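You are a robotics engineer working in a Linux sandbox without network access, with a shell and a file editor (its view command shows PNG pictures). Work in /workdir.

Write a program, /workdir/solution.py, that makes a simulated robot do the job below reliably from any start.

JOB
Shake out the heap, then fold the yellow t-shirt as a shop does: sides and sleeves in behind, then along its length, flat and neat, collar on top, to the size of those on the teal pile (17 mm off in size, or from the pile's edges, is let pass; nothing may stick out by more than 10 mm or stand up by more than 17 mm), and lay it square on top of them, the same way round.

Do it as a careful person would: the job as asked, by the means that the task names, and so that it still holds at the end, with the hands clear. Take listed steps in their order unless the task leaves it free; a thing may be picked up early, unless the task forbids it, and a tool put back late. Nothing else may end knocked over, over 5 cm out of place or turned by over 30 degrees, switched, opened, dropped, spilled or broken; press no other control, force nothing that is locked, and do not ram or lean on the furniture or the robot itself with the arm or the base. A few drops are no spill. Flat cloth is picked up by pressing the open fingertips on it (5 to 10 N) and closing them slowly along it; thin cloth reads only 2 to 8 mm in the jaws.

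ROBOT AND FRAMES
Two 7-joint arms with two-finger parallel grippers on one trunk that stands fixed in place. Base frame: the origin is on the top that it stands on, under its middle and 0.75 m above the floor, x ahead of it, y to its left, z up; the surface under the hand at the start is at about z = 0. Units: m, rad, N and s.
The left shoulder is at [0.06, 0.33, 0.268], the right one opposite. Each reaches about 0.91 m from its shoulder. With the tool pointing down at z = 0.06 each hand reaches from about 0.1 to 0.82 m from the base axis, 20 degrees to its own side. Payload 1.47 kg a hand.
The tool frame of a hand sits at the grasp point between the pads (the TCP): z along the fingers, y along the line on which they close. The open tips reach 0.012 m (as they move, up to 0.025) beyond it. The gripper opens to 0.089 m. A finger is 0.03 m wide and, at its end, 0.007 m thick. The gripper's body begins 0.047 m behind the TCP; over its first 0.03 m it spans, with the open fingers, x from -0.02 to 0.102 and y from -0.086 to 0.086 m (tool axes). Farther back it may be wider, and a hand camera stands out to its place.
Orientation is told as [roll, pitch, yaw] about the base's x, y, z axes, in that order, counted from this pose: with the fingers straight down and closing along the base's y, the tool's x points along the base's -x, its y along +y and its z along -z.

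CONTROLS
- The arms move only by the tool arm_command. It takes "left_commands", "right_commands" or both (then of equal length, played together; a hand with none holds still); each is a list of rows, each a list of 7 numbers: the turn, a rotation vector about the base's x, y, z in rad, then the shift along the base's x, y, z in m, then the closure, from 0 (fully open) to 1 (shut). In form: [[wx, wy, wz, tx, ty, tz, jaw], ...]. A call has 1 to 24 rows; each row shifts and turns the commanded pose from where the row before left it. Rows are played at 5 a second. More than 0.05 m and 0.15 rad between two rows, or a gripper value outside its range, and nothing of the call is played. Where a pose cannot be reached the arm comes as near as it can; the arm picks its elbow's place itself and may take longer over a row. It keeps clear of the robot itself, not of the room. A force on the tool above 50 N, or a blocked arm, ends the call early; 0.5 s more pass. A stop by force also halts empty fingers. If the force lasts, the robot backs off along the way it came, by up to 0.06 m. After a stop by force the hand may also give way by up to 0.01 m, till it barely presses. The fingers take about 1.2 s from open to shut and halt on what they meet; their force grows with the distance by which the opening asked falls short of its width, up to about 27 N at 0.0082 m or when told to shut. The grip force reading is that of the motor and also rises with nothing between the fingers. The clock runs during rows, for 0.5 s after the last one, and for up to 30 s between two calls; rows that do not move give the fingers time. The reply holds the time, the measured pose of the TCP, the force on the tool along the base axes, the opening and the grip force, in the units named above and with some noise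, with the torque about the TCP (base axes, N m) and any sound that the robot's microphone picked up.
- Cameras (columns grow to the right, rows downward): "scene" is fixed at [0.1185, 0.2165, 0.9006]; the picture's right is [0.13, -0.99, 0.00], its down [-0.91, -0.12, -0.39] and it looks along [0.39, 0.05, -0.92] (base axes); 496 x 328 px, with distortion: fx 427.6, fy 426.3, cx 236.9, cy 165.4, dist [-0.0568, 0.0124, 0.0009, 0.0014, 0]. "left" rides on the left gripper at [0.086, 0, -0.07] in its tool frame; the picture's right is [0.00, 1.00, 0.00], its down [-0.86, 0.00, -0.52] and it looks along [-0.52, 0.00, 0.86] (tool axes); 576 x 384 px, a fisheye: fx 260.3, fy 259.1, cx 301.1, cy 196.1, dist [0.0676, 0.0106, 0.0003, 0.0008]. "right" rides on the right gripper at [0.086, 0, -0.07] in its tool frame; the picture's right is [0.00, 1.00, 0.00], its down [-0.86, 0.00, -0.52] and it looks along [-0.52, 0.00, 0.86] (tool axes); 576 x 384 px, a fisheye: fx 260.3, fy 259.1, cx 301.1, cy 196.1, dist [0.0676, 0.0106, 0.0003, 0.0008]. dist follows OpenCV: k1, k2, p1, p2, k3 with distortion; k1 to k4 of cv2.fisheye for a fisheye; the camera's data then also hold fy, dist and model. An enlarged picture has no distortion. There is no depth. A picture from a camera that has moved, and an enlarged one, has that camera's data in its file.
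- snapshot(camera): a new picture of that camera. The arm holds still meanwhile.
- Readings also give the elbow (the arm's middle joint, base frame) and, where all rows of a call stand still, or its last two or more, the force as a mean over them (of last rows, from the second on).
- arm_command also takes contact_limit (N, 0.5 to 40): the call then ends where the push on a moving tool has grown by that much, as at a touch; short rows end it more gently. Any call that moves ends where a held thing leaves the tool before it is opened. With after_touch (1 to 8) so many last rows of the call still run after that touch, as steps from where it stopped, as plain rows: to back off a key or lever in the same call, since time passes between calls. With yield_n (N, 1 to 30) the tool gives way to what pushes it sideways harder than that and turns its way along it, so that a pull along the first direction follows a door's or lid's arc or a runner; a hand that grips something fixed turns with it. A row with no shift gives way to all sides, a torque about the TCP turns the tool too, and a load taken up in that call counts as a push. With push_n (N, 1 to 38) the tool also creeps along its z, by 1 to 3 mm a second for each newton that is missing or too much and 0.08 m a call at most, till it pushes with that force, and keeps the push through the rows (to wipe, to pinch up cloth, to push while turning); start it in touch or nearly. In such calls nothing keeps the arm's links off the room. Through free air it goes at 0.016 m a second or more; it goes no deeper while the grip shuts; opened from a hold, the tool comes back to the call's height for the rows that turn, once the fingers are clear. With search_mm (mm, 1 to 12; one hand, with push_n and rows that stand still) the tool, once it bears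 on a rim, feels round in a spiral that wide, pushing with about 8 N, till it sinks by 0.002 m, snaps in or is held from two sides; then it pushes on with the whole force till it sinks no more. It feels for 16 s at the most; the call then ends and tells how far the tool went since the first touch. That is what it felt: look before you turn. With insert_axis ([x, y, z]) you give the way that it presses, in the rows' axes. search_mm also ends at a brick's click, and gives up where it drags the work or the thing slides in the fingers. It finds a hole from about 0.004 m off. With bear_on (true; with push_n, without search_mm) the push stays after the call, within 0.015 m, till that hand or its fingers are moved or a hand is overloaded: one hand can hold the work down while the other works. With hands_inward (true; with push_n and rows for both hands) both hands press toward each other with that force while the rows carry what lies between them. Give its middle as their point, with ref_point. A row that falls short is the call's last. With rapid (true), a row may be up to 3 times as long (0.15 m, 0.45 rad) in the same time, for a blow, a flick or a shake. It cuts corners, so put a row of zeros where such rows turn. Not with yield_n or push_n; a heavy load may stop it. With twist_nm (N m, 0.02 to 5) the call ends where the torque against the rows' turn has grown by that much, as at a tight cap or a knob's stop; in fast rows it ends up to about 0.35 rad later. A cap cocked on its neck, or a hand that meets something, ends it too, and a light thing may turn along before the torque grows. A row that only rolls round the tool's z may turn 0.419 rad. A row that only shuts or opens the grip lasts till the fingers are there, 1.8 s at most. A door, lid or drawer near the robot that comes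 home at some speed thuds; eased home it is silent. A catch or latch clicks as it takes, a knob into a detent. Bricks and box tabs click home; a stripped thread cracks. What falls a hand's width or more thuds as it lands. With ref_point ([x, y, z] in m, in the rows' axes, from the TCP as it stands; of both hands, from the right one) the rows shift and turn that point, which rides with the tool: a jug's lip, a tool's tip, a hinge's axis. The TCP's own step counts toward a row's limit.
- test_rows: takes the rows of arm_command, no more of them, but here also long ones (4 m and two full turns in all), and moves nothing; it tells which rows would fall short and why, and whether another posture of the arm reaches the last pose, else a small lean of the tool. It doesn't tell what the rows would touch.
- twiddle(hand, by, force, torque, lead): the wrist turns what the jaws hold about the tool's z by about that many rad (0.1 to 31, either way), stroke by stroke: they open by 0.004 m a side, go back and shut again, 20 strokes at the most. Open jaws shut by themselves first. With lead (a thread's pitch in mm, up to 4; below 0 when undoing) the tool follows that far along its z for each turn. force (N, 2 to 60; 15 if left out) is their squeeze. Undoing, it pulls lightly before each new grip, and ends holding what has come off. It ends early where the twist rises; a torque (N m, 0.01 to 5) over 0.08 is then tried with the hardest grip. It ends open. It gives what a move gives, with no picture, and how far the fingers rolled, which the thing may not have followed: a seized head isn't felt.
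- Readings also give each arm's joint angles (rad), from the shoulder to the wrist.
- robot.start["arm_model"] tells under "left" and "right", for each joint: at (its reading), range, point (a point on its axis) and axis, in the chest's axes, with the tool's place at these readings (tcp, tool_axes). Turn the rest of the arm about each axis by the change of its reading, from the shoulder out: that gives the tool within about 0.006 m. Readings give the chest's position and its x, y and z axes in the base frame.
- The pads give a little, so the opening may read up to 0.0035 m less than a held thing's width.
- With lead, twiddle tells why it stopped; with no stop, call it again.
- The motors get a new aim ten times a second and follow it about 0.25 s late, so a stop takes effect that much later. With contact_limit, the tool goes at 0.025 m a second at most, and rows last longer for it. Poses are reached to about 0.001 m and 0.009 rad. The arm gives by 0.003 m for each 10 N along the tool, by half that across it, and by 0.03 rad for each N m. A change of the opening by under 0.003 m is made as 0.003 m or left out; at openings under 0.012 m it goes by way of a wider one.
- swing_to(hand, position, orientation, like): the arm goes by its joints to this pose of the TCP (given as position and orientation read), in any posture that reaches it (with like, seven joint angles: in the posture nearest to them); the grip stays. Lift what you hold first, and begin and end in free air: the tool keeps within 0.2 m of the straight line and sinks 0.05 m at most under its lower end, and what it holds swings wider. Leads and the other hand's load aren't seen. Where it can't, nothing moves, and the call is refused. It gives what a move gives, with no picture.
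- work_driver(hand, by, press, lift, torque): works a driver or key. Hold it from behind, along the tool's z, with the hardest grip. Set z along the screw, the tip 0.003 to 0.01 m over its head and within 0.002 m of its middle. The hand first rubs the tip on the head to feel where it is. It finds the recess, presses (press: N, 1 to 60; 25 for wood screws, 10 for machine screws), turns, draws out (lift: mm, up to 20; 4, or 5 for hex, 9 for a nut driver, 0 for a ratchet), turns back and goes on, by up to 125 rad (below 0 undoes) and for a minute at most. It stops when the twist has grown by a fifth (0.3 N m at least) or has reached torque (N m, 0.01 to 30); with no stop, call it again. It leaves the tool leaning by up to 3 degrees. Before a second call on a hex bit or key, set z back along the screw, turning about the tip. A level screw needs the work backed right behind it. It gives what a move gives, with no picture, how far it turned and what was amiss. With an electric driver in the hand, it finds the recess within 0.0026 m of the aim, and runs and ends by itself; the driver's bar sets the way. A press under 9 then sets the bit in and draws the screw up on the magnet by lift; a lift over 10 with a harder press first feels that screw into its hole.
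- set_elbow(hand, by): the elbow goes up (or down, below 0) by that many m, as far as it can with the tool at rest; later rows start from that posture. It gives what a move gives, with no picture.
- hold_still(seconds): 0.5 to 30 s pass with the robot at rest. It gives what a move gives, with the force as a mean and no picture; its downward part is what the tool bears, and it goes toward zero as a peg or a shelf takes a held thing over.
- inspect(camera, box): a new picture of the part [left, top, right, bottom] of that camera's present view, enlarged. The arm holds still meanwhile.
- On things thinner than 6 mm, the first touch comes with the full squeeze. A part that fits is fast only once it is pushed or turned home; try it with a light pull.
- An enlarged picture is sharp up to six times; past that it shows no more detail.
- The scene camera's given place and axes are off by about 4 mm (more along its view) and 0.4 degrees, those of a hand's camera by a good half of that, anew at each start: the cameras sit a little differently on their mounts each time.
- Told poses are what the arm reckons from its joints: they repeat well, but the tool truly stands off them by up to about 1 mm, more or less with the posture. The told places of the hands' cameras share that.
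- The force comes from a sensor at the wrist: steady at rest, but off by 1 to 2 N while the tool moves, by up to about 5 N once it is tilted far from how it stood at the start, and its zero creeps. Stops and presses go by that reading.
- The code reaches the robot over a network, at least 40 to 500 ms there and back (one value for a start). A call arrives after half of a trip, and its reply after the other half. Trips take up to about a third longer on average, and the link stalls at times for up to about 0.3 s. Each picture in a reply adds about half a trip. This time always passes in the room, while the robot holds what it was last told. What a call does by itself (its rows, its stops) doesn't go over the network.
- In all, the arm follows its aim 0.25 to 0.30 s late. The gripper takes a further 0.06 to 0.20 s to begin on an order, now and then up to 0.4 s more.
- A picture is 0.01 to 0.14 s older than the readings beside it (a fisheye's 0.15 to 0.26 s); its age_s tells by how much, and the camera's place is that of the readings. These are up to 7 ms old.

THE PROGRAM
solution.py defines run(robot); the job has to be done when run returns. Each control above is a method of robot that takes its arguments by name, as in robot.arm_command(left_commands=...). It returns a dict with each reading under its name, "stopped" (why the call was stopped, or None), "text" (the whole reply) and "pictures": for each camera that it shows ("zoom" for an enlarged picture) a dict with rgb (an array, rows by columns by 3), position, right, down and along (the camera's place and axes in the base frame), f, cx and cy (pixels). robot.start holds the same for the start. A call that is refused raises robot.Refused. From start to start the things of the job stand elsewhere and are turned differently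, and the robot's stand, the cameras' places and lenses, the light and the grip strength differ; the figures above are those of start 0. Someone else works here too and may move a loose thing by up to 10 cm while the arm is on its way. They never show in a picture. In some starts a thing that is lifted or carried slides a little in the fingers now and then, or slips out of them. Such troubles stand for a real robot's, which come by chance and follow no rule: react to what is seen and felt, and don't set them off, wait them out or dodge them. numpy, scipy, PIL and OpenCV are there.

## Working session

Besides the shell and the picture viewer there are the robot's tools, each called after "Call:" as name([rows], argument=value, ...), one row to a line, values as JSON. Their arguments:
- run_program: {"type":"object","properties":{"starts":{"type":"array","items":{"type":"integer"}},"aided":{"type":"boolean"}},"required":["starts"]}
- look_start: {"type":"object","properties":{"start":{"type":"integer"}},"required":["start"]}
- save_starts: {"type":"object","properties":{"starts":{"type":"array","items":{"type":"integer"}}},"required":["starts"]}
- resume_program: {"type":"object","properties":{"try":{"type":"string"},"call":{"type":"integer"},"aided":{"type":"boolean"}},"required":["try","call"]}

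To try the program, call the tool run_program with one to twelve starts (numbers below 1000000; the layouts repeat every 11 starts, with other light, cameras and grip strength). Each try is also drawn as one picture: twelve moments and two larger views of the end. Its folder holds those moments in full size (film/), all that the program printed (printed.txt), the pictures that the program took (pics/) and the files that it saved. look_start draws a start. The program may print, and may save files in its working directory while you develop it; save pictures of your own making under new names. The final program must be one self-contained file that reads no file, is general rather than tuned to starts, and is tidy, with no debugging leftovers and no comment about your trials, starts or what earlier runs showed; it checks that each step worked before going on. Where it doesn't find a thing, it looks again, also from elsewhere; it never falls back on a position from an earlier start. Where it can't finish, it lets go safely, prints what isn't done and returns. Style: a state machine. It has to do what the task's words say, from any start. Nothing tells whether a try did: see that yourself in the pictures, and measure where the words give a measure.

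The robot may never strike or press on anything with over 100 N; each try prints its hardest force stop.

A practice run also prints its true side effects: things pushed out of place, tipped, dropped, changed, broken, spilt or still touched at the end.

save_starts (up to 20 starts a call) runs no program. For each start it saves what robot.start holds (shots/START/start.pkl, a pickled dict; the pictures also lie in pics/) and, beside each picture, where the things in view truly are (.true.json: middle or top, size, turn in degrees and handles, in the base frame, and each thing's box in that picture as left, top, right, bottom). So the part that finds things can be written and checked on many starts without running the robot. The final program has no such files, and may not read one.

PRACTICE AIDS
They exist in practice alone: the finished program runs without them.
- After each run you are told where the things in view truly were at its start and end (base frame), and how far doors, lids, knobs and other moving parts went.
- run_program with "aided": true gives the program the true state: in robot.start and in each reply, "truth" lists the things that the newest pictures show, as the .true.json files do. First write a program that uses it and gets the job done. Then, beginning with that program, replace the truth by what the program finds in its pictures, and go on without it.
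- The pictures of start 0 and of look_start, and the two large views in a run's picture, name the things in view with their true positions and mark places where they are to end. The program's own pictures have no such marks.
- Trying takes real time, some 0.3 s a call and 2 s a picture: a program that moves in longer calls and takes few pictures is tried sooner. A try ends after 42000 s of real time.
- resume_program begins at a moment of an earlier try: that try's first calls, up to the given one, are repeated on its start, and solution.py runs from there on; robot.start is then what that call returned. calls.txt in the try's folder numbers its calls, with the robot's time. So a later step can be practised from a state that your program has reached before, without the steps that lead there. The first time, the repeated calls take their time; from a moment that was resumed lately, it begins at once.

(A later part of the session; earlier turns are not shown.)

Call:
run_program(starts=[324,325,326,327,328,329,330,331,332,333,334,335])

```text
start 324: the program ran to its end; ended at 278 s after 176 calls; force stops 0; side effects: none; picture: runs/036_start324/film.png
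truly, at the start (base frame, m): yellow t-shirt middle [0.502, 0.26, 0.032], its own corners (two of the hem, then the upper outer ends) [[0.527, 0.335, 0.001], [0.507, 0.265, 0.001], [0.392, 0.251, 0.001], [0.593, 0.282, 0.001]], the middle of its top edge [0.449, 0.191, 0.005], 20% lying open; folded teal t-shirt middle [0.228, 0.081, 0.031], turned -90.0 degrees; folded teal t-shirt middle [0.233, 0.08, 0.01], turned -90.0 degrees
truly, at the end (base frame, m): yellow t-shirt middle [0.217, 0.078, 0.054], its own corners (two of the hem, then the upper outer ends) [[0.323, 0.103, 0.05], [0.297, 0.023, 0.053], [0.255, 0.052, 0.047], [0.254, 0.024, 0.063]], the middle of its top edge [0.324, 0.093, 0.052], 28% lying open; folded teal t-shirt middle [0.228, 0.081, 0.031], turned -90.0 degrees; folded teal t-shirt middle [0.233, 0.08, 0.01], turned -90.0 degrees; green tea towel middle [0.338, -0.809, 0.021], its own corners [[0.424, -0.912, 0.007], [0.305, -0.827, 0.001], [0.236, -0.726, 0.035], [0.451, -0.847, 0.018]], 19% lying open
The shirt lies folded on the pile.

start 325: the program ran to its end; ended at 395 s after 198 calls; force stops 0; side effects: none; picture: runs/036_start325/film.png
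truly, at the start (base frame, m): yellow t-shirt middle [0.441, 0.341, 0.032], its own corners (two of the hem, then the upper outer ends) [[0.449, 0.42, 0.001], [0.445, 0.347, 0.001], [0.335, 0.308, 0.001], [0.525, 0.383, 0.001]], the middle of its top edge [0.405, 0.262, 0.005], 21% lying open; folded teal t-shirt middle [0.199, 0.102, 0.031], turned -101.0 degrees; folded teal t-shirt middle [0.203, 0.093, 0.01], turned -101.0 degrees; letter tray middle [0.575, 0.34, 0.614], turned -90.0 degrees
truly, at the end (base frame, m): yellow t-shirt middle [0.185, 0.105, 0.055], its own corners (two of the hem, then the upper outer ends) [[0.28, 0.112, 0.063], [0.245, 0.039, 0.05], [0.209, 0.064, 0.051], [0.229, 0.048, 0.064]], the middle of its top edge [0.296, 0.092, 0.047], 27% lying open; folded teal t-shirt middle [0.199, 0.102, 0.031], turned -101.0 degrees; folded teal t-shirt middle [0.203, 0.093, 0.01], turned -101.0 degrees; green tea towel middle [0.289, -0.759, 0.021], its own corners [[0.374, -0.862, 0.007], [0.255, -0.777, 0.001], [0.187, -0.676, 0.035], [0.402, -0.797, 0.018]], 19% lying open
The shirt lies folded on the pile.

start 326: the program ran to its end; ended at 342 s after 203 calls; force stops 0; side effects: none; picture: runs/036_start326/film.png
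truly, at the start (base frame, m): yellow t-shirt middle [0.52, 0.322, 0.032], its own corners (two of the hem, then the upper outer ends) [[0.505, 0.4, 0.001], [0.522, 0.33, 0.001], [0.428, 0.261, 0.001], [0.589, 0.387, 0.001]], the middle of its top edge [0.508, 0.236, 0.005], 20% lying open; folded teal t-shirt middle [0.214, 0.094, 0.031], turned -76.0 degrees; folded teal t-shirt middle [0.219, 0.098, 0.01], turned -76.0 degrees; letter tray middle [0.625, 0.29, 0.614], turned -90.0 degrees; letter v tile middle [0.575, 0.192, 0.626], turned -90.0 degrees
truly, at the end (base frame, m): yellow t-shirt middle [0.2, 0.09, 0.054], its own corners (two of the hem, then the upper outer ends) [[0.276, 0.154, 0.059], [0.293, 0.073, 0.05], [0.24, 0.105, 0.053], [0.24, 0.071, 0.062]], the middle of its top edge [0.312, 0.123, 0.043], 29% lying open; folded teal t-shirt middle [0.214, 0.094, 0.031], turned -76.0 degrees; folded teal t-shirt middle [0.219, 0.098, 0.01], turned -76.0 degrees; letter v tile middle [0.575, 0.192, 0.626], turned -90.0 degrees; green tea towel middle [0.339, -0.809, 0.021], its own corners [[0.424, -0.912, 0.007], [0.305, -0.827, 0.001], [0.237, -0.726, 0.035], [0.452, -0.847, 0.018]], 19% lying open
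The shirt lies folded on the pile.

start 327: the program ran to its end; ended at 538 s after 323 calls; force stops 0; side effects: none; picture: runs/036_start327/film.png
truly, at the start (base frame, m): yellow t-shirt middle [0.46, 0.289, 0.032], its own corners (two of the hem, then the upper outer ends) [[0.453, 0.368, 0.001], [0.464, 0.296, 0.001], [0.363, 0.237, 0.001], [0.536, 0.347, 0.001]], the middle of its top edge [0.44, 0.205, 0.005], 21% lying open; letter v tile middle [0.575, 0.192, 0.626], turned -90.0 degrees; letter e tile middle [0.575, 0.241, 0.626], turned -90.0 degrees; folded teal t-shirt middle [0.2, 0.062, 0.031], turned -76.0 degrees; letter m tile middle [0.575, 0.29, 0.626], turned -90.0 degrees; folded teal t-shirt middle [0.206, 0.066, 0.01], turned -76.0 degrees; letter tray middle [0.625, 0.29, 0.614], turned -90.0 degrees
truly, at the end (base frame, m): yellow t-shirt middle [0.193, 0.06, 0.053], its own corners (two of the hem, then the upper outer ends) [[0.279, 0.116, 0.049], [0.288, 0.038, 0.051], [0.238, 0.078, 0.047], [0.235, 0.044, 0.059]], the middle of its top edge [0.307, 0.098, 0.044], 29% lying open; folded teal t-shirt middle [0.2, 0.062, 0.031], turned -76.0 degrees; folded teal t-shirt middle [0.206, 0.066, 0.01], turned -76.0 degrees; letter v tile middle [0.575, 0.192, 0.626], turned -90.0 degrees; letter e tile middle [0.575, 0.241, 0.626], turned -90.0 degrees; green tea towel middle [0.339, -0.809, 0.021], its own corners [[0.424, -0.912, 0.007], [0.305, -0.827, 0.001], [0.237, -0.726, 0.035], [0.452, -0.847, 0.018]], 19% lying open
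The shirt lies folded on the pile.

start 328: the program ran to its end; ended at 276 s after 180 calls; force stops 0; side effects: none; picture: runs/036_start328/film.png
truly, at the start (base frame, m): yellow t-shirt middle [0.498, 0.284, 0.032], its own corners (two of the hem, then the upper outer ends) [[0.499, 0.364, 0.001], [0.502, 0.291, 0.001], [0.396, 0.242, 0.001], [0.578, 0.334, 0.001]], the middle of its top edge [0.47, 0.202, 0.005], 20% lying open; folded teal t-shirt middle [0.229, 0.044, 0.031], turned -79.0 degrees; folded teal t-shirt middle [0.235, 0.049, 0.01], turned -79.0 degrees
truly, at the end (base frame, m): yellow t-shirt middle [0.216, 0.046, 0.054], its own corners (two of the hem, then the upper outer ends) [[0.3, 0.071, 0.056], [0.31, 0.044, 0.049], [0.243, 0.05, 0.051], [0.26, 0.016, 0.058]], the middle of its top edge [0.318, 0.069, 0.045], 27% lying open; folded teal t-shirt middle [0.229, 0.044, 0.031], turned -79.0 degrees; folded teal t-shirt middle [0.235, 0.049, 0.01], turned -79.0 degrees; green tea towel middle [0.338, -0.809, 0.021], its own corners [[0.424, -0.912, 0.007], [0.305, -0.827, 0.001], [0.236, -0.726, 0.035], [0.451, -0.847, 0.018]], 19% lying open
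The shirt lies folded on the pile.

start 329: the program ran to its end; ended at 322 s after 203 calls; force stops 0; side effects: none; picture: runs/036_start329/film.png
truly, at the start (base frame, m): yellow t-shirt middle [0.51, 0.271, 0.032], its own corners (two of the hem, then the upper outer ends) [[0.51, 0.35, 0.001], [0.514, 0.277, 0.001], [0.409, 0.226, 0.001], [0.59, 0.322, 0.001]], the middle of its top edge [0.483, 0.188, 0.005], 21% lying open; folded teal t-shirt middle [0.258, 0.041, 0.031], turned -121.0 degrees; folded teal t-shirt middle [0.258, 0.042, 0.01], turned -121.0 degrees; letter tray middle [0.625, 0.29, 0.614], turned -90.0 degrees
truly, at the end (base frame, m): yellow t-shirt middle [0.25, 0.048, 0.054], its own corners (two of the hem, then the upper outer ends) [[0.342, 0.013, 0.046], [0.281, -0.041, 0.05], [0.297, 0.01, 0.047], [0.261, -0.023, 0.068]], the middle of its top edge [0.354, 0.005, 0.045], 28% lying open; folded teal t-shirt middle [0.257, 0.041, 0.031], turned -121.0 degrees; folded teal t-shirt middle [0.258, 0.042, 0.01], turned -121.0 degrees; green tea towel middle [0.339, -0.809, 0.021], its own corners [[0.424, -0.912, 0.007], [0.305, -0.827, 0.001], [0.237, -0.726, 0.035], [0.452, -0.847, 0.018]], 19% lying open
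The shirt lies folded on the pile.

start 330: the program ran to its end; ended at 320 s after 193 calls; force stops 0; side effects: none; picture: runs/036_start330/film.png
truly, at the start (base frame, m): yellow t-shirt middle [0.442, 0.292, 0.032], its own corners (two of the hem, then the upper outer ends) [[0.461, 0.369, 0.001], [0.447, 0.297, 0.001], [0.333, 0.274, 0.001], [0.532, 0.321, 0.001]], the middle of its top edge [0.395, 0.218, 0.005], 21% lying open; folded teal t-shirt middle [0.214, 0.06, 0.031], turned -91.0 degrees; folded teal t-shirt middle [0.218, 0.058, 0.01], turned -91.0 degrees
truly, at the end (base frame, m): yellow t-shirt middle [0.202, 0.06, 0.054], its own corners (two of the hem, then the upper outer ends) [[0.306, 0.104, 0.043], [0.292, 0.023, 0.052], [0.244, 0.055, 0.052], [0.252, 0.027, 0.064]], the middle of its top edge [0.311, 0.055, 0.043], 27% lying open; folded teal t-shirt middle [0.214, 0.06, 0.031], turned -91.0 degrees; folded teal t-shirt middle [0.218, 0.058, 0.01], turned -91.0 degrees; green tea towel middle [0.339, -0.809, 0.021], its own corners [[0.424, -0.912, 0.007], [0.305, -0.827, 0.001], [0.237, -0.726, 0.035], [0.452, -0.847, 0.018]], 19% lying open
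The shirt lies folded on the pile.

start 331: the program ran to its end; ended at 580 s after 334 calls; force stops 0; side effects: none; picture: runs/036_start331/film.png
truly, at the start (base frame, m): yellow t-shirt middle [0.497, 0.276, 0.032], its own corners (two of the hem, then the upper outer ends) [[0.49, 0.355, 0.001], [0.501, 0.283, 0.001], [0.4, 0.224, 0.001], [0.573, 0.334, 0.001]], the middle of its top edge [0.477, 0.192, 0.005], 21% lying open; folded teal t-shirt middle [0.2, 0.134, 0.031], turned -78.0 degrees; folded teal t-shirt middle [0.206, 0.139, 0.01], turned -78.0 degrees; letter e tile middle [0.575, 0.241, 0.626], turned -90.0 degrees; letter e tile middle [0.575, 0.388, 0.626], turned -90.0 degrees; letter a tile middle [0.575, 0.339, 0.626], turned -90.0 degrees; letter m tile middle [0.575, 0.29, 0.626], turned -90.0 degrees; letter tray middle [0.625, 0.29, 0.614], turned -90.0 degrees
truly, at the end (base frame, m): yellow t-shirt middle [0.188, 0.133, 0.053], its own corners (two of the hem, then the upper outer ends) [[0.262, 0.169, 0.056], [0.28, 0.103, 0.051], [0.221, 0.146, 0.047], [0.234, 0.12, 0.058]], the middle of its top edge [0.304, 0.157, 0.043], 29% lying open; folded teal t-shirt middle [0.2, 0.134, 0.031], turned -78.0 degrees; folded teal t-shirt middle [0.206, 0.139, 0.01], turned -78.0 degrees; green tea towel middle [0.339, -0.809, 0.021], its own corners [[0.424, -0.912, 0.007], [0.305, -0.827, 0.001], [0.237, -0.726, 0.035], [0.452, -0.847, 0.018]], 19% lying open; letter e tile middle [0.575, 0.241, 0.626], turned -90.0 degrees
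The shirt lies folded on the pile.

start 332: the program ran to its end; ended at 533 s after 279 calls; force stops 0; side effects: none; picture: runs/036_start332/film.png
truly, at the start (base frame, m): yellow t-shirt middle [0.495, 0.302, 0.032], its own corners (two of the hem, then the upper outer ends) [[0.503, 0.38, 0.001], [0.499, 0.308, 0.001], [0.389, 0.269, 0.001], [0.58, 0.343, 0.001]], the middle of its top edge [0.459, 0.223, 0.005], 21% lying open; folded teal t-shirt middle [0.206, 0.067, 0.031], turned -76.0 degrees; folded teal t-shirt middle [0.212, 0.07, 0.01], turned -76.0 degrees
truly, at the end (base frame, m): yellow t-shirt middle [0.2, 0.065, 0.053], its own corners (two of the hem, then the upper outer ends) [[0.28, 0.104, 0.05], [0.298, 0.044, 0.046], [0.253, 0.071, 0.053], [0.242, 0.05, 0.06]], the middle of its top edge [0.309, 0.101, 0.044], 28% lying open; folded teal t-shirt middle [0.206, 0.067, 0.031], turned -76.0 degrees; folded teal t-shirt middle [0.212, 0.07, 0.01], turned -76.0 degrees; green tea towel middle [0.338, -0.809, 0.021], its own corners [[0.424, -0.912, 0.007], [0.305, -0.827, 0.001], [0.236, -0.726, 0.035], [0.451, -0.847, 0.018]], 19% lying open
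The shirt lies folded on the pile.

start 333: the program ran to its end; ended at 443 s after 272 calls; force stops 0; side effects: none; picture: runs/036_start333/film.png
truly, at the start (base frame, m): yellow t-shirt middle [0.467, 0.27, 0.032], its own corners (two of the hem, then the upper outer ends) [[0.433, 0.342, 0.001], [0.468, 0.277, 0.001], [0.393, 0.187, 0.001], [0.518, 0.349, 0.001]], the middle of its top edge [0.477, 0.184, 0.005], 20% lying open; folded teal t-shirt middle [0.21, 0.049, 0.031], turned -60.0 degrees; folded teal t-shirt middle [0.214, 0.046, 0.01], turned -60.0 degrees; letter e tile middle [0.575, 0.388, 0.626], turned -90.0 degrees; letter a tile middle [0.575, 0.339, 0.626], turned -90.0 degrees; letter m tile middle [0.575, 0.29, 0.626], turned -90.0 degrees; letter v tile middle [0.575, 0.192, 0.626], turned -90.0 degrees; letter tray middle [0.625, 0.29, 0.614], turned -90.0 degrees; letter e tile middle [0.575, 0.241, 0.626], turned -90.0 degrees
truly, at the end (base frame, m): yellow t-shirt middle [0.198, 0.045, 0.054], its own corners (two of the hem, then the upper outer ends) [[0.266, 0.142, 0.048], [0.283, 0.028, 0.049], [0.242, 0.015, 0.053], [0.262, 0.041, 0.066]], the middle of its top edge [0.301, 0.091, 0.043], 27% lying open; folded teal t-shirt middle [0.21, 0.049, 0.031], turned -60.0 degrees; folded teal t-shirt middle [0.214, 0.046, 0.01], turned -60.0 degrees; letter v tile middle [0.575, 0.192, 0.626], turned -90.0 degrees; green tea towel middle [0.339, -0.809, 0.021], its own corners [[0.424, -0.912, 0.007], [0.305, -0.827, 0.001], [0.237, -0.726, 0.035], [0.452, -0.847, 0.018]], 19% lying open; letter e tile middle [0.575, 0.241, 0.626], turned -90.0 degrees
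The shirt lies folded on the pile.

start 334: the program ran to its end; ended at 317 s after 195 calls; force stops 0; side effects: none; picture: runs/036_start334/film.png
truly, at the start (base frame, m): yellow t-shirt middle [0.501, 0.291, 0.032], its own corners (two of the hem, then the upper outer ends) [[0.516, 0.369, 0.001], [0.506, 0.297, 0.001], [0.393, 0.267, 0.001], [0.589, 0.325, 0.001]], the middle of its top edge [0.459, 0.215, 0.005], 21% lying open; folded teal t-shirt middle [0.234, 0.075, 0.031], turned -56.0 degrees; folded teal t-shirt middle [0.238, 0.073, 0.01], turned -56.0 degrees
truly, at the end (base frame, m): yellow t-shirt middle [0.223, 0.065, 0.055], its own corners (two of the hem, then the upper outer ends) [[0.286, 0.141, 0.058], [0.314, 0.074, 0.051], [0.248, 0.079, 0.047], [0.273, 0.054, 0.068]], the middle of its top edge [0.317, 0.125, 0.043], 28% lying open; folded teal t-shirt middle [0.234, 0.075, 0.031], turned -56.0 degrees; folded teal t-shirt middle [0.238, 0.073, 0.01], turned -56.0 degrees; green tea towel middle [0.339, -0.809, 0.021], its own corners [[0.424, -0.912, 0.007], [0.305, -0.827, 0.001], [0.237, -0.726, 0.035], [0.452, -0.847, 0.018]], 19% lying open
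The shirt lies folded on the pile.

start 335: the program ran to its end; ended at 313 s after 177 calls; force stops 0; side effects: none; picture: runs/036_start335/film.png
truly, at the start (base frame, m): yellow t-shirt middle [0.502, 0.26, 0.032], its own corners (two of the hem, then the upper outer ends) [[0.527, 0.335, 0.001], [0.507, 0.265, 0.001], [0.392, 0.251, 0.001], [0.593, 0.282, 0.001]], the middle of its top edge [0.449, 0.191, 0.005], 20% lying open; letter v tile middle [0.575, 0.192, 0.626], turned -90.0 degrees; letter e tile middle [0.575, 0.241, 0.626], turned -90.0 degrees; folded teal t-shirt middle [0.228, 0.081, 0.031], turned -90.0 degrees; folded teal t-shirt middle [0.233, 0.08, 0.01], turned -90.0 degrees; letter tray middle [0.625, 0.29, 0.614], turned -90.0 degrees
truly, at the end (base frame, m): yellow t-shirt middle [0.211, 0.081, 0.054], its own corners (two of the hem, then the upper outer ends) [[0.293, 0.105, 0.057], [0.285, 0.04, 0.047], [0.236, 0.093, 0.051], [0.249, 0.032, 0.064]], the middle of its top edge [0.323, 0.099, 0.043], 28% lying open; folded teal t-shirt middle [0.228, 0.081, 0.031], turned -90.0 degrees; folded teal t-shirt middle [0.233, 0.08, 0.01], turned -90.0 degrees; letter v tile middle [0.575, 0.192, 0.626], turned -90.0 degrees; green tea towel middle [0.338, -0.809, 0.021], its own corners [[0.424, -0.912, 0.007], [0.305, -0.827, 0.001], [0.236, -0.726, 0.035], [0.451, -0.847, 0.018]], 19% lying open; letter e tile middle [0.575, 0.241, 0.626], turned -90.0 degrees
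The shirt lies folded on the pile.
```

```bash
cd /workdir; cmp solution.py dev/final_v3.py && echo "solution.py == final_v3"; cat dev/fin2.py; python3 dev/fin2.py 036; for d in runs/036_start*; do echo "$d: $(cat $d/printed.txt | tr '\n' '|')"; done
```

```text
solution.py == final_v3
"""fin2.py RUN [starts]: last inspection of a log-free run, against the true pile"""
from tp import *
ims=[];lab=[]
for d in runs(sys.argv[1]):
    n=int(d.split('start')[1])
    if sys.argv[2:] and str(n) not in sys.argv[2:]: continue
    th=[t for c in('scene','left','right') for t in json.load(open(f'/workdir/shots/{n%11}/pics/000_{c}.true.json'))['things'] if t['name'].startswith('folded') and t['centre'][2]>0.02][0]
    ax=Axes(np.array(th['centre'][:2]),heading(np.radians(th['yaw']+90))); V=[load(f,0.0888) for f in pics(d,'left')[-4:]]; level(V)
    P=find_patch(V,Grid(*TABLE),0.044,yellowness)
    try:
        R=Result(Sight(V,P,None),Box(ax,.229,.189,1,None),0.042); o=R.outline
        print(n,'%.0fx%.0f'%tuple(R.box.size*1e3),'edges',np.round(1e3*(np.r_[-o.min(0),o.max(0)]-[.1145,.0945]*2)).astype(int),'turn %.1f'%np.degrees(wrap(angle(R.box.axes.up)-angle(ax.up))),'out %.0f'%(1e3*max(R.box.stick_out())),'thick %.0f peak %.0f'%(R.usual*1e3,R.peak*1e3),R.faults())
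    except Exception as e: print(n,'no result',repr(e)[:60])
    g=RGrid(ax,0.15,0.125,0.001); im=paint(V[:1],g,0.052)
    if P: dots(im,g,P.outline[::2],(0,0,255))
    for s in(-1,1):
        cv2.line(im,px(g,ax.point(-.3,s*.0945)),px(g,ax.point(.3,s*.0945)),(255,255,255),1); cv2.line(im,px(g,ax.point(s*.1145,-.3)),px(g,ax.point(s*.1145,.3)),(255,255,255),1)
    ims.append(im); lab.append(str(n))
mont(ims,'/workdir/view/a.png',min(6,len(ims)),250 if len(ims)>4 else 360,lab)
324 230x196 edges [0 7 0 1] turn 2.1 out 6 thick 25 peak 31 []
325 234x190 edges [ 8 -3 -1  6] turn 3.4 out 6 thick 23 peak 33 []
326 238x196 edges [10  6 -3  1] turn -1.8 out 4 thick 25 peak 31 []
327 239x201 edges [3 7 6 4] turn -0.3 out 7 thick 20 peak 31 []
328 232x186 edges [ 3 -2 -1  7] turn 4.7 out 3 thick 24 peak 30 []
329 235x195 edges [4 5 2 1] turn -0.1 out 5 thick 23 peak 34 []
330 227x194 edges [ 2 -1 -5  7] turn 1.9 out 3 thick 24 peak 34 []
331 237x199 edges [6 6 1 3] turn -1.1 out 4 thick 20 peak 28 []
332 231x196 edges [-1  4  4  5] turn 1.2 out 4 thick 22 peak 29 []
333 232x193 edges [ 2 -1 -1  5] turn 1.5 out 8 thick 26 peak 35 []
334 231x194 edges [ 8  4 -4  0] turn -1.4 out 4 thick 26 peak 38 []
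335 237x196 edges [ 8  3 -2  5] turn 3.0 out 3 thick 24 peak 32 []
runs/036_start324: The shirt lies folded on the pile.|
runs/036_start325: The shirt lies folded on the pile.|
runs/036_start326: The shirt lies folded on the pile.|
runs/036_start327: The shirt lies folded on the pile.|
runs/036_start328: The shirt lies folded on the pile.|
runs/036_start329: The shirt lies folded on the pile.|
runs/036_start330: The shirt lies folded on the pile.|
runs/036_start331: The shirt lies folded on the pile.|
runs/036_start332: The shirt lies folded on the pile.|
runs/036_start333: The shirt lies folded on the pile.|
runs/036_start334: The shirt lies folded on the pile.|
runs/036_start335: The shirt lies folded on the pile.|
```

View /workdir/view/a.png

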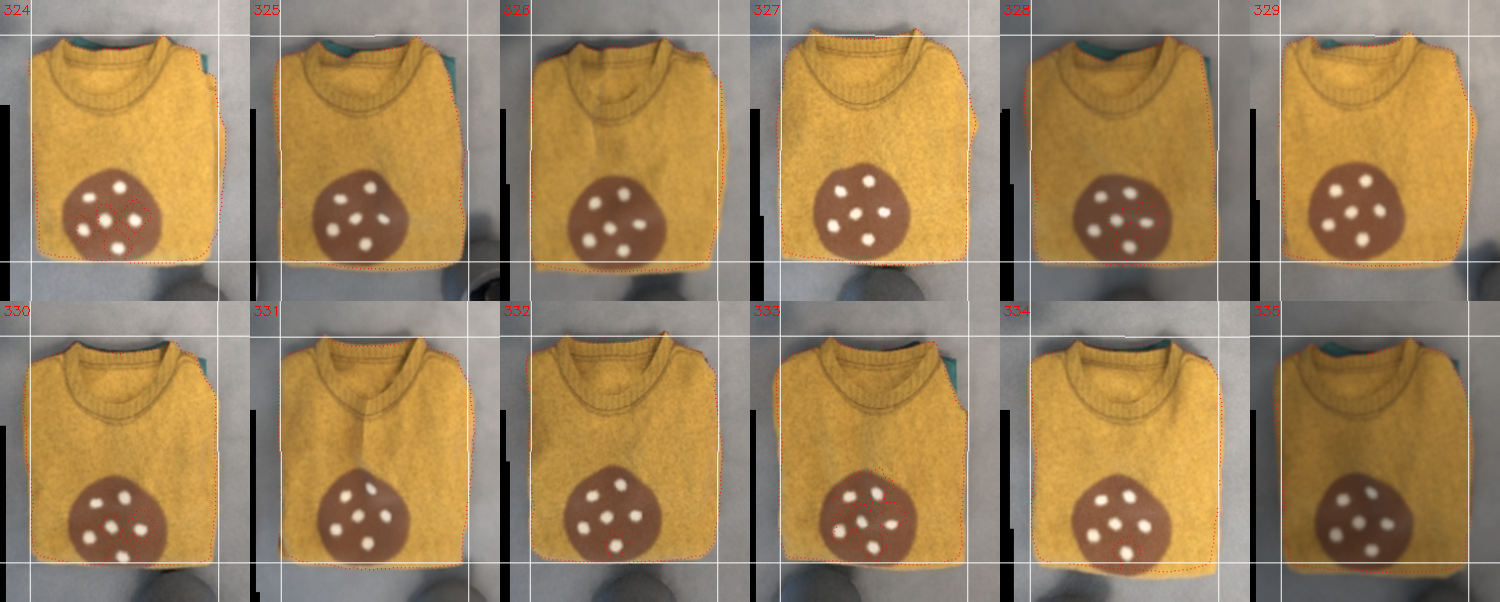

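View /workdir/runs/036_start331/film.png

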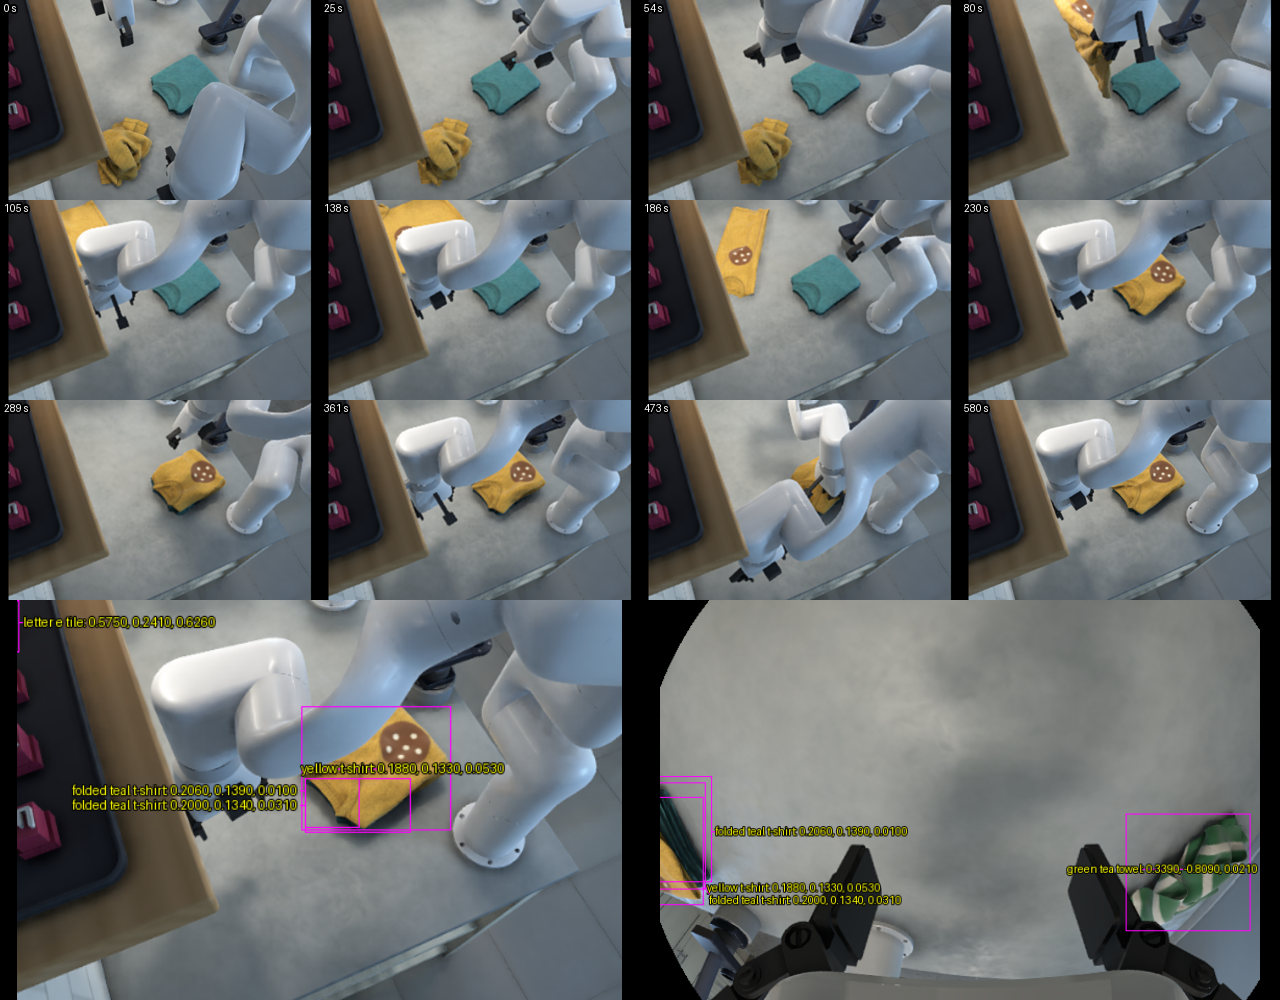

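```bash
cd /workdir; cmp solution.py runs/036_start335/solution.py && echo "same file as tested"; grep -n -E "open\(|pickle|truth|\.json|imwrite|imread|^import|^from|print\(" solution.py; grep -n -i -E "#.*(trial|run [0-9]|start [0-9]|debug|todo)" solution.py; python3 -m py_compile solution.py && echo compiles
```

```text
same file as tested
22:from contextlib import suppress
23:from dataclasses import dataclass, replace
24:from enum import Enum
26:import cv2
27:import numpy as np
28:from scipy.spatial.transform import Rotation
258:def find_print(views, shirt, z, uneven=0.2):
1078:                print(f'{self.state.name}: {mishap}')
1085:        print('Not done: ' + '; '.join(self.faults) if self.faults else 'The shirt lies folded on the pile.')
1151:        return shirt and Sight(views, shirt, find_print(views, shirt, z))
1344:        print('INSPECT: ' + '; '.join(self.faults))
1460:        chest = find_print(sight.views[2:3], sight.shirt, self.pile_top + self.usual, 0.4)
compiles
```

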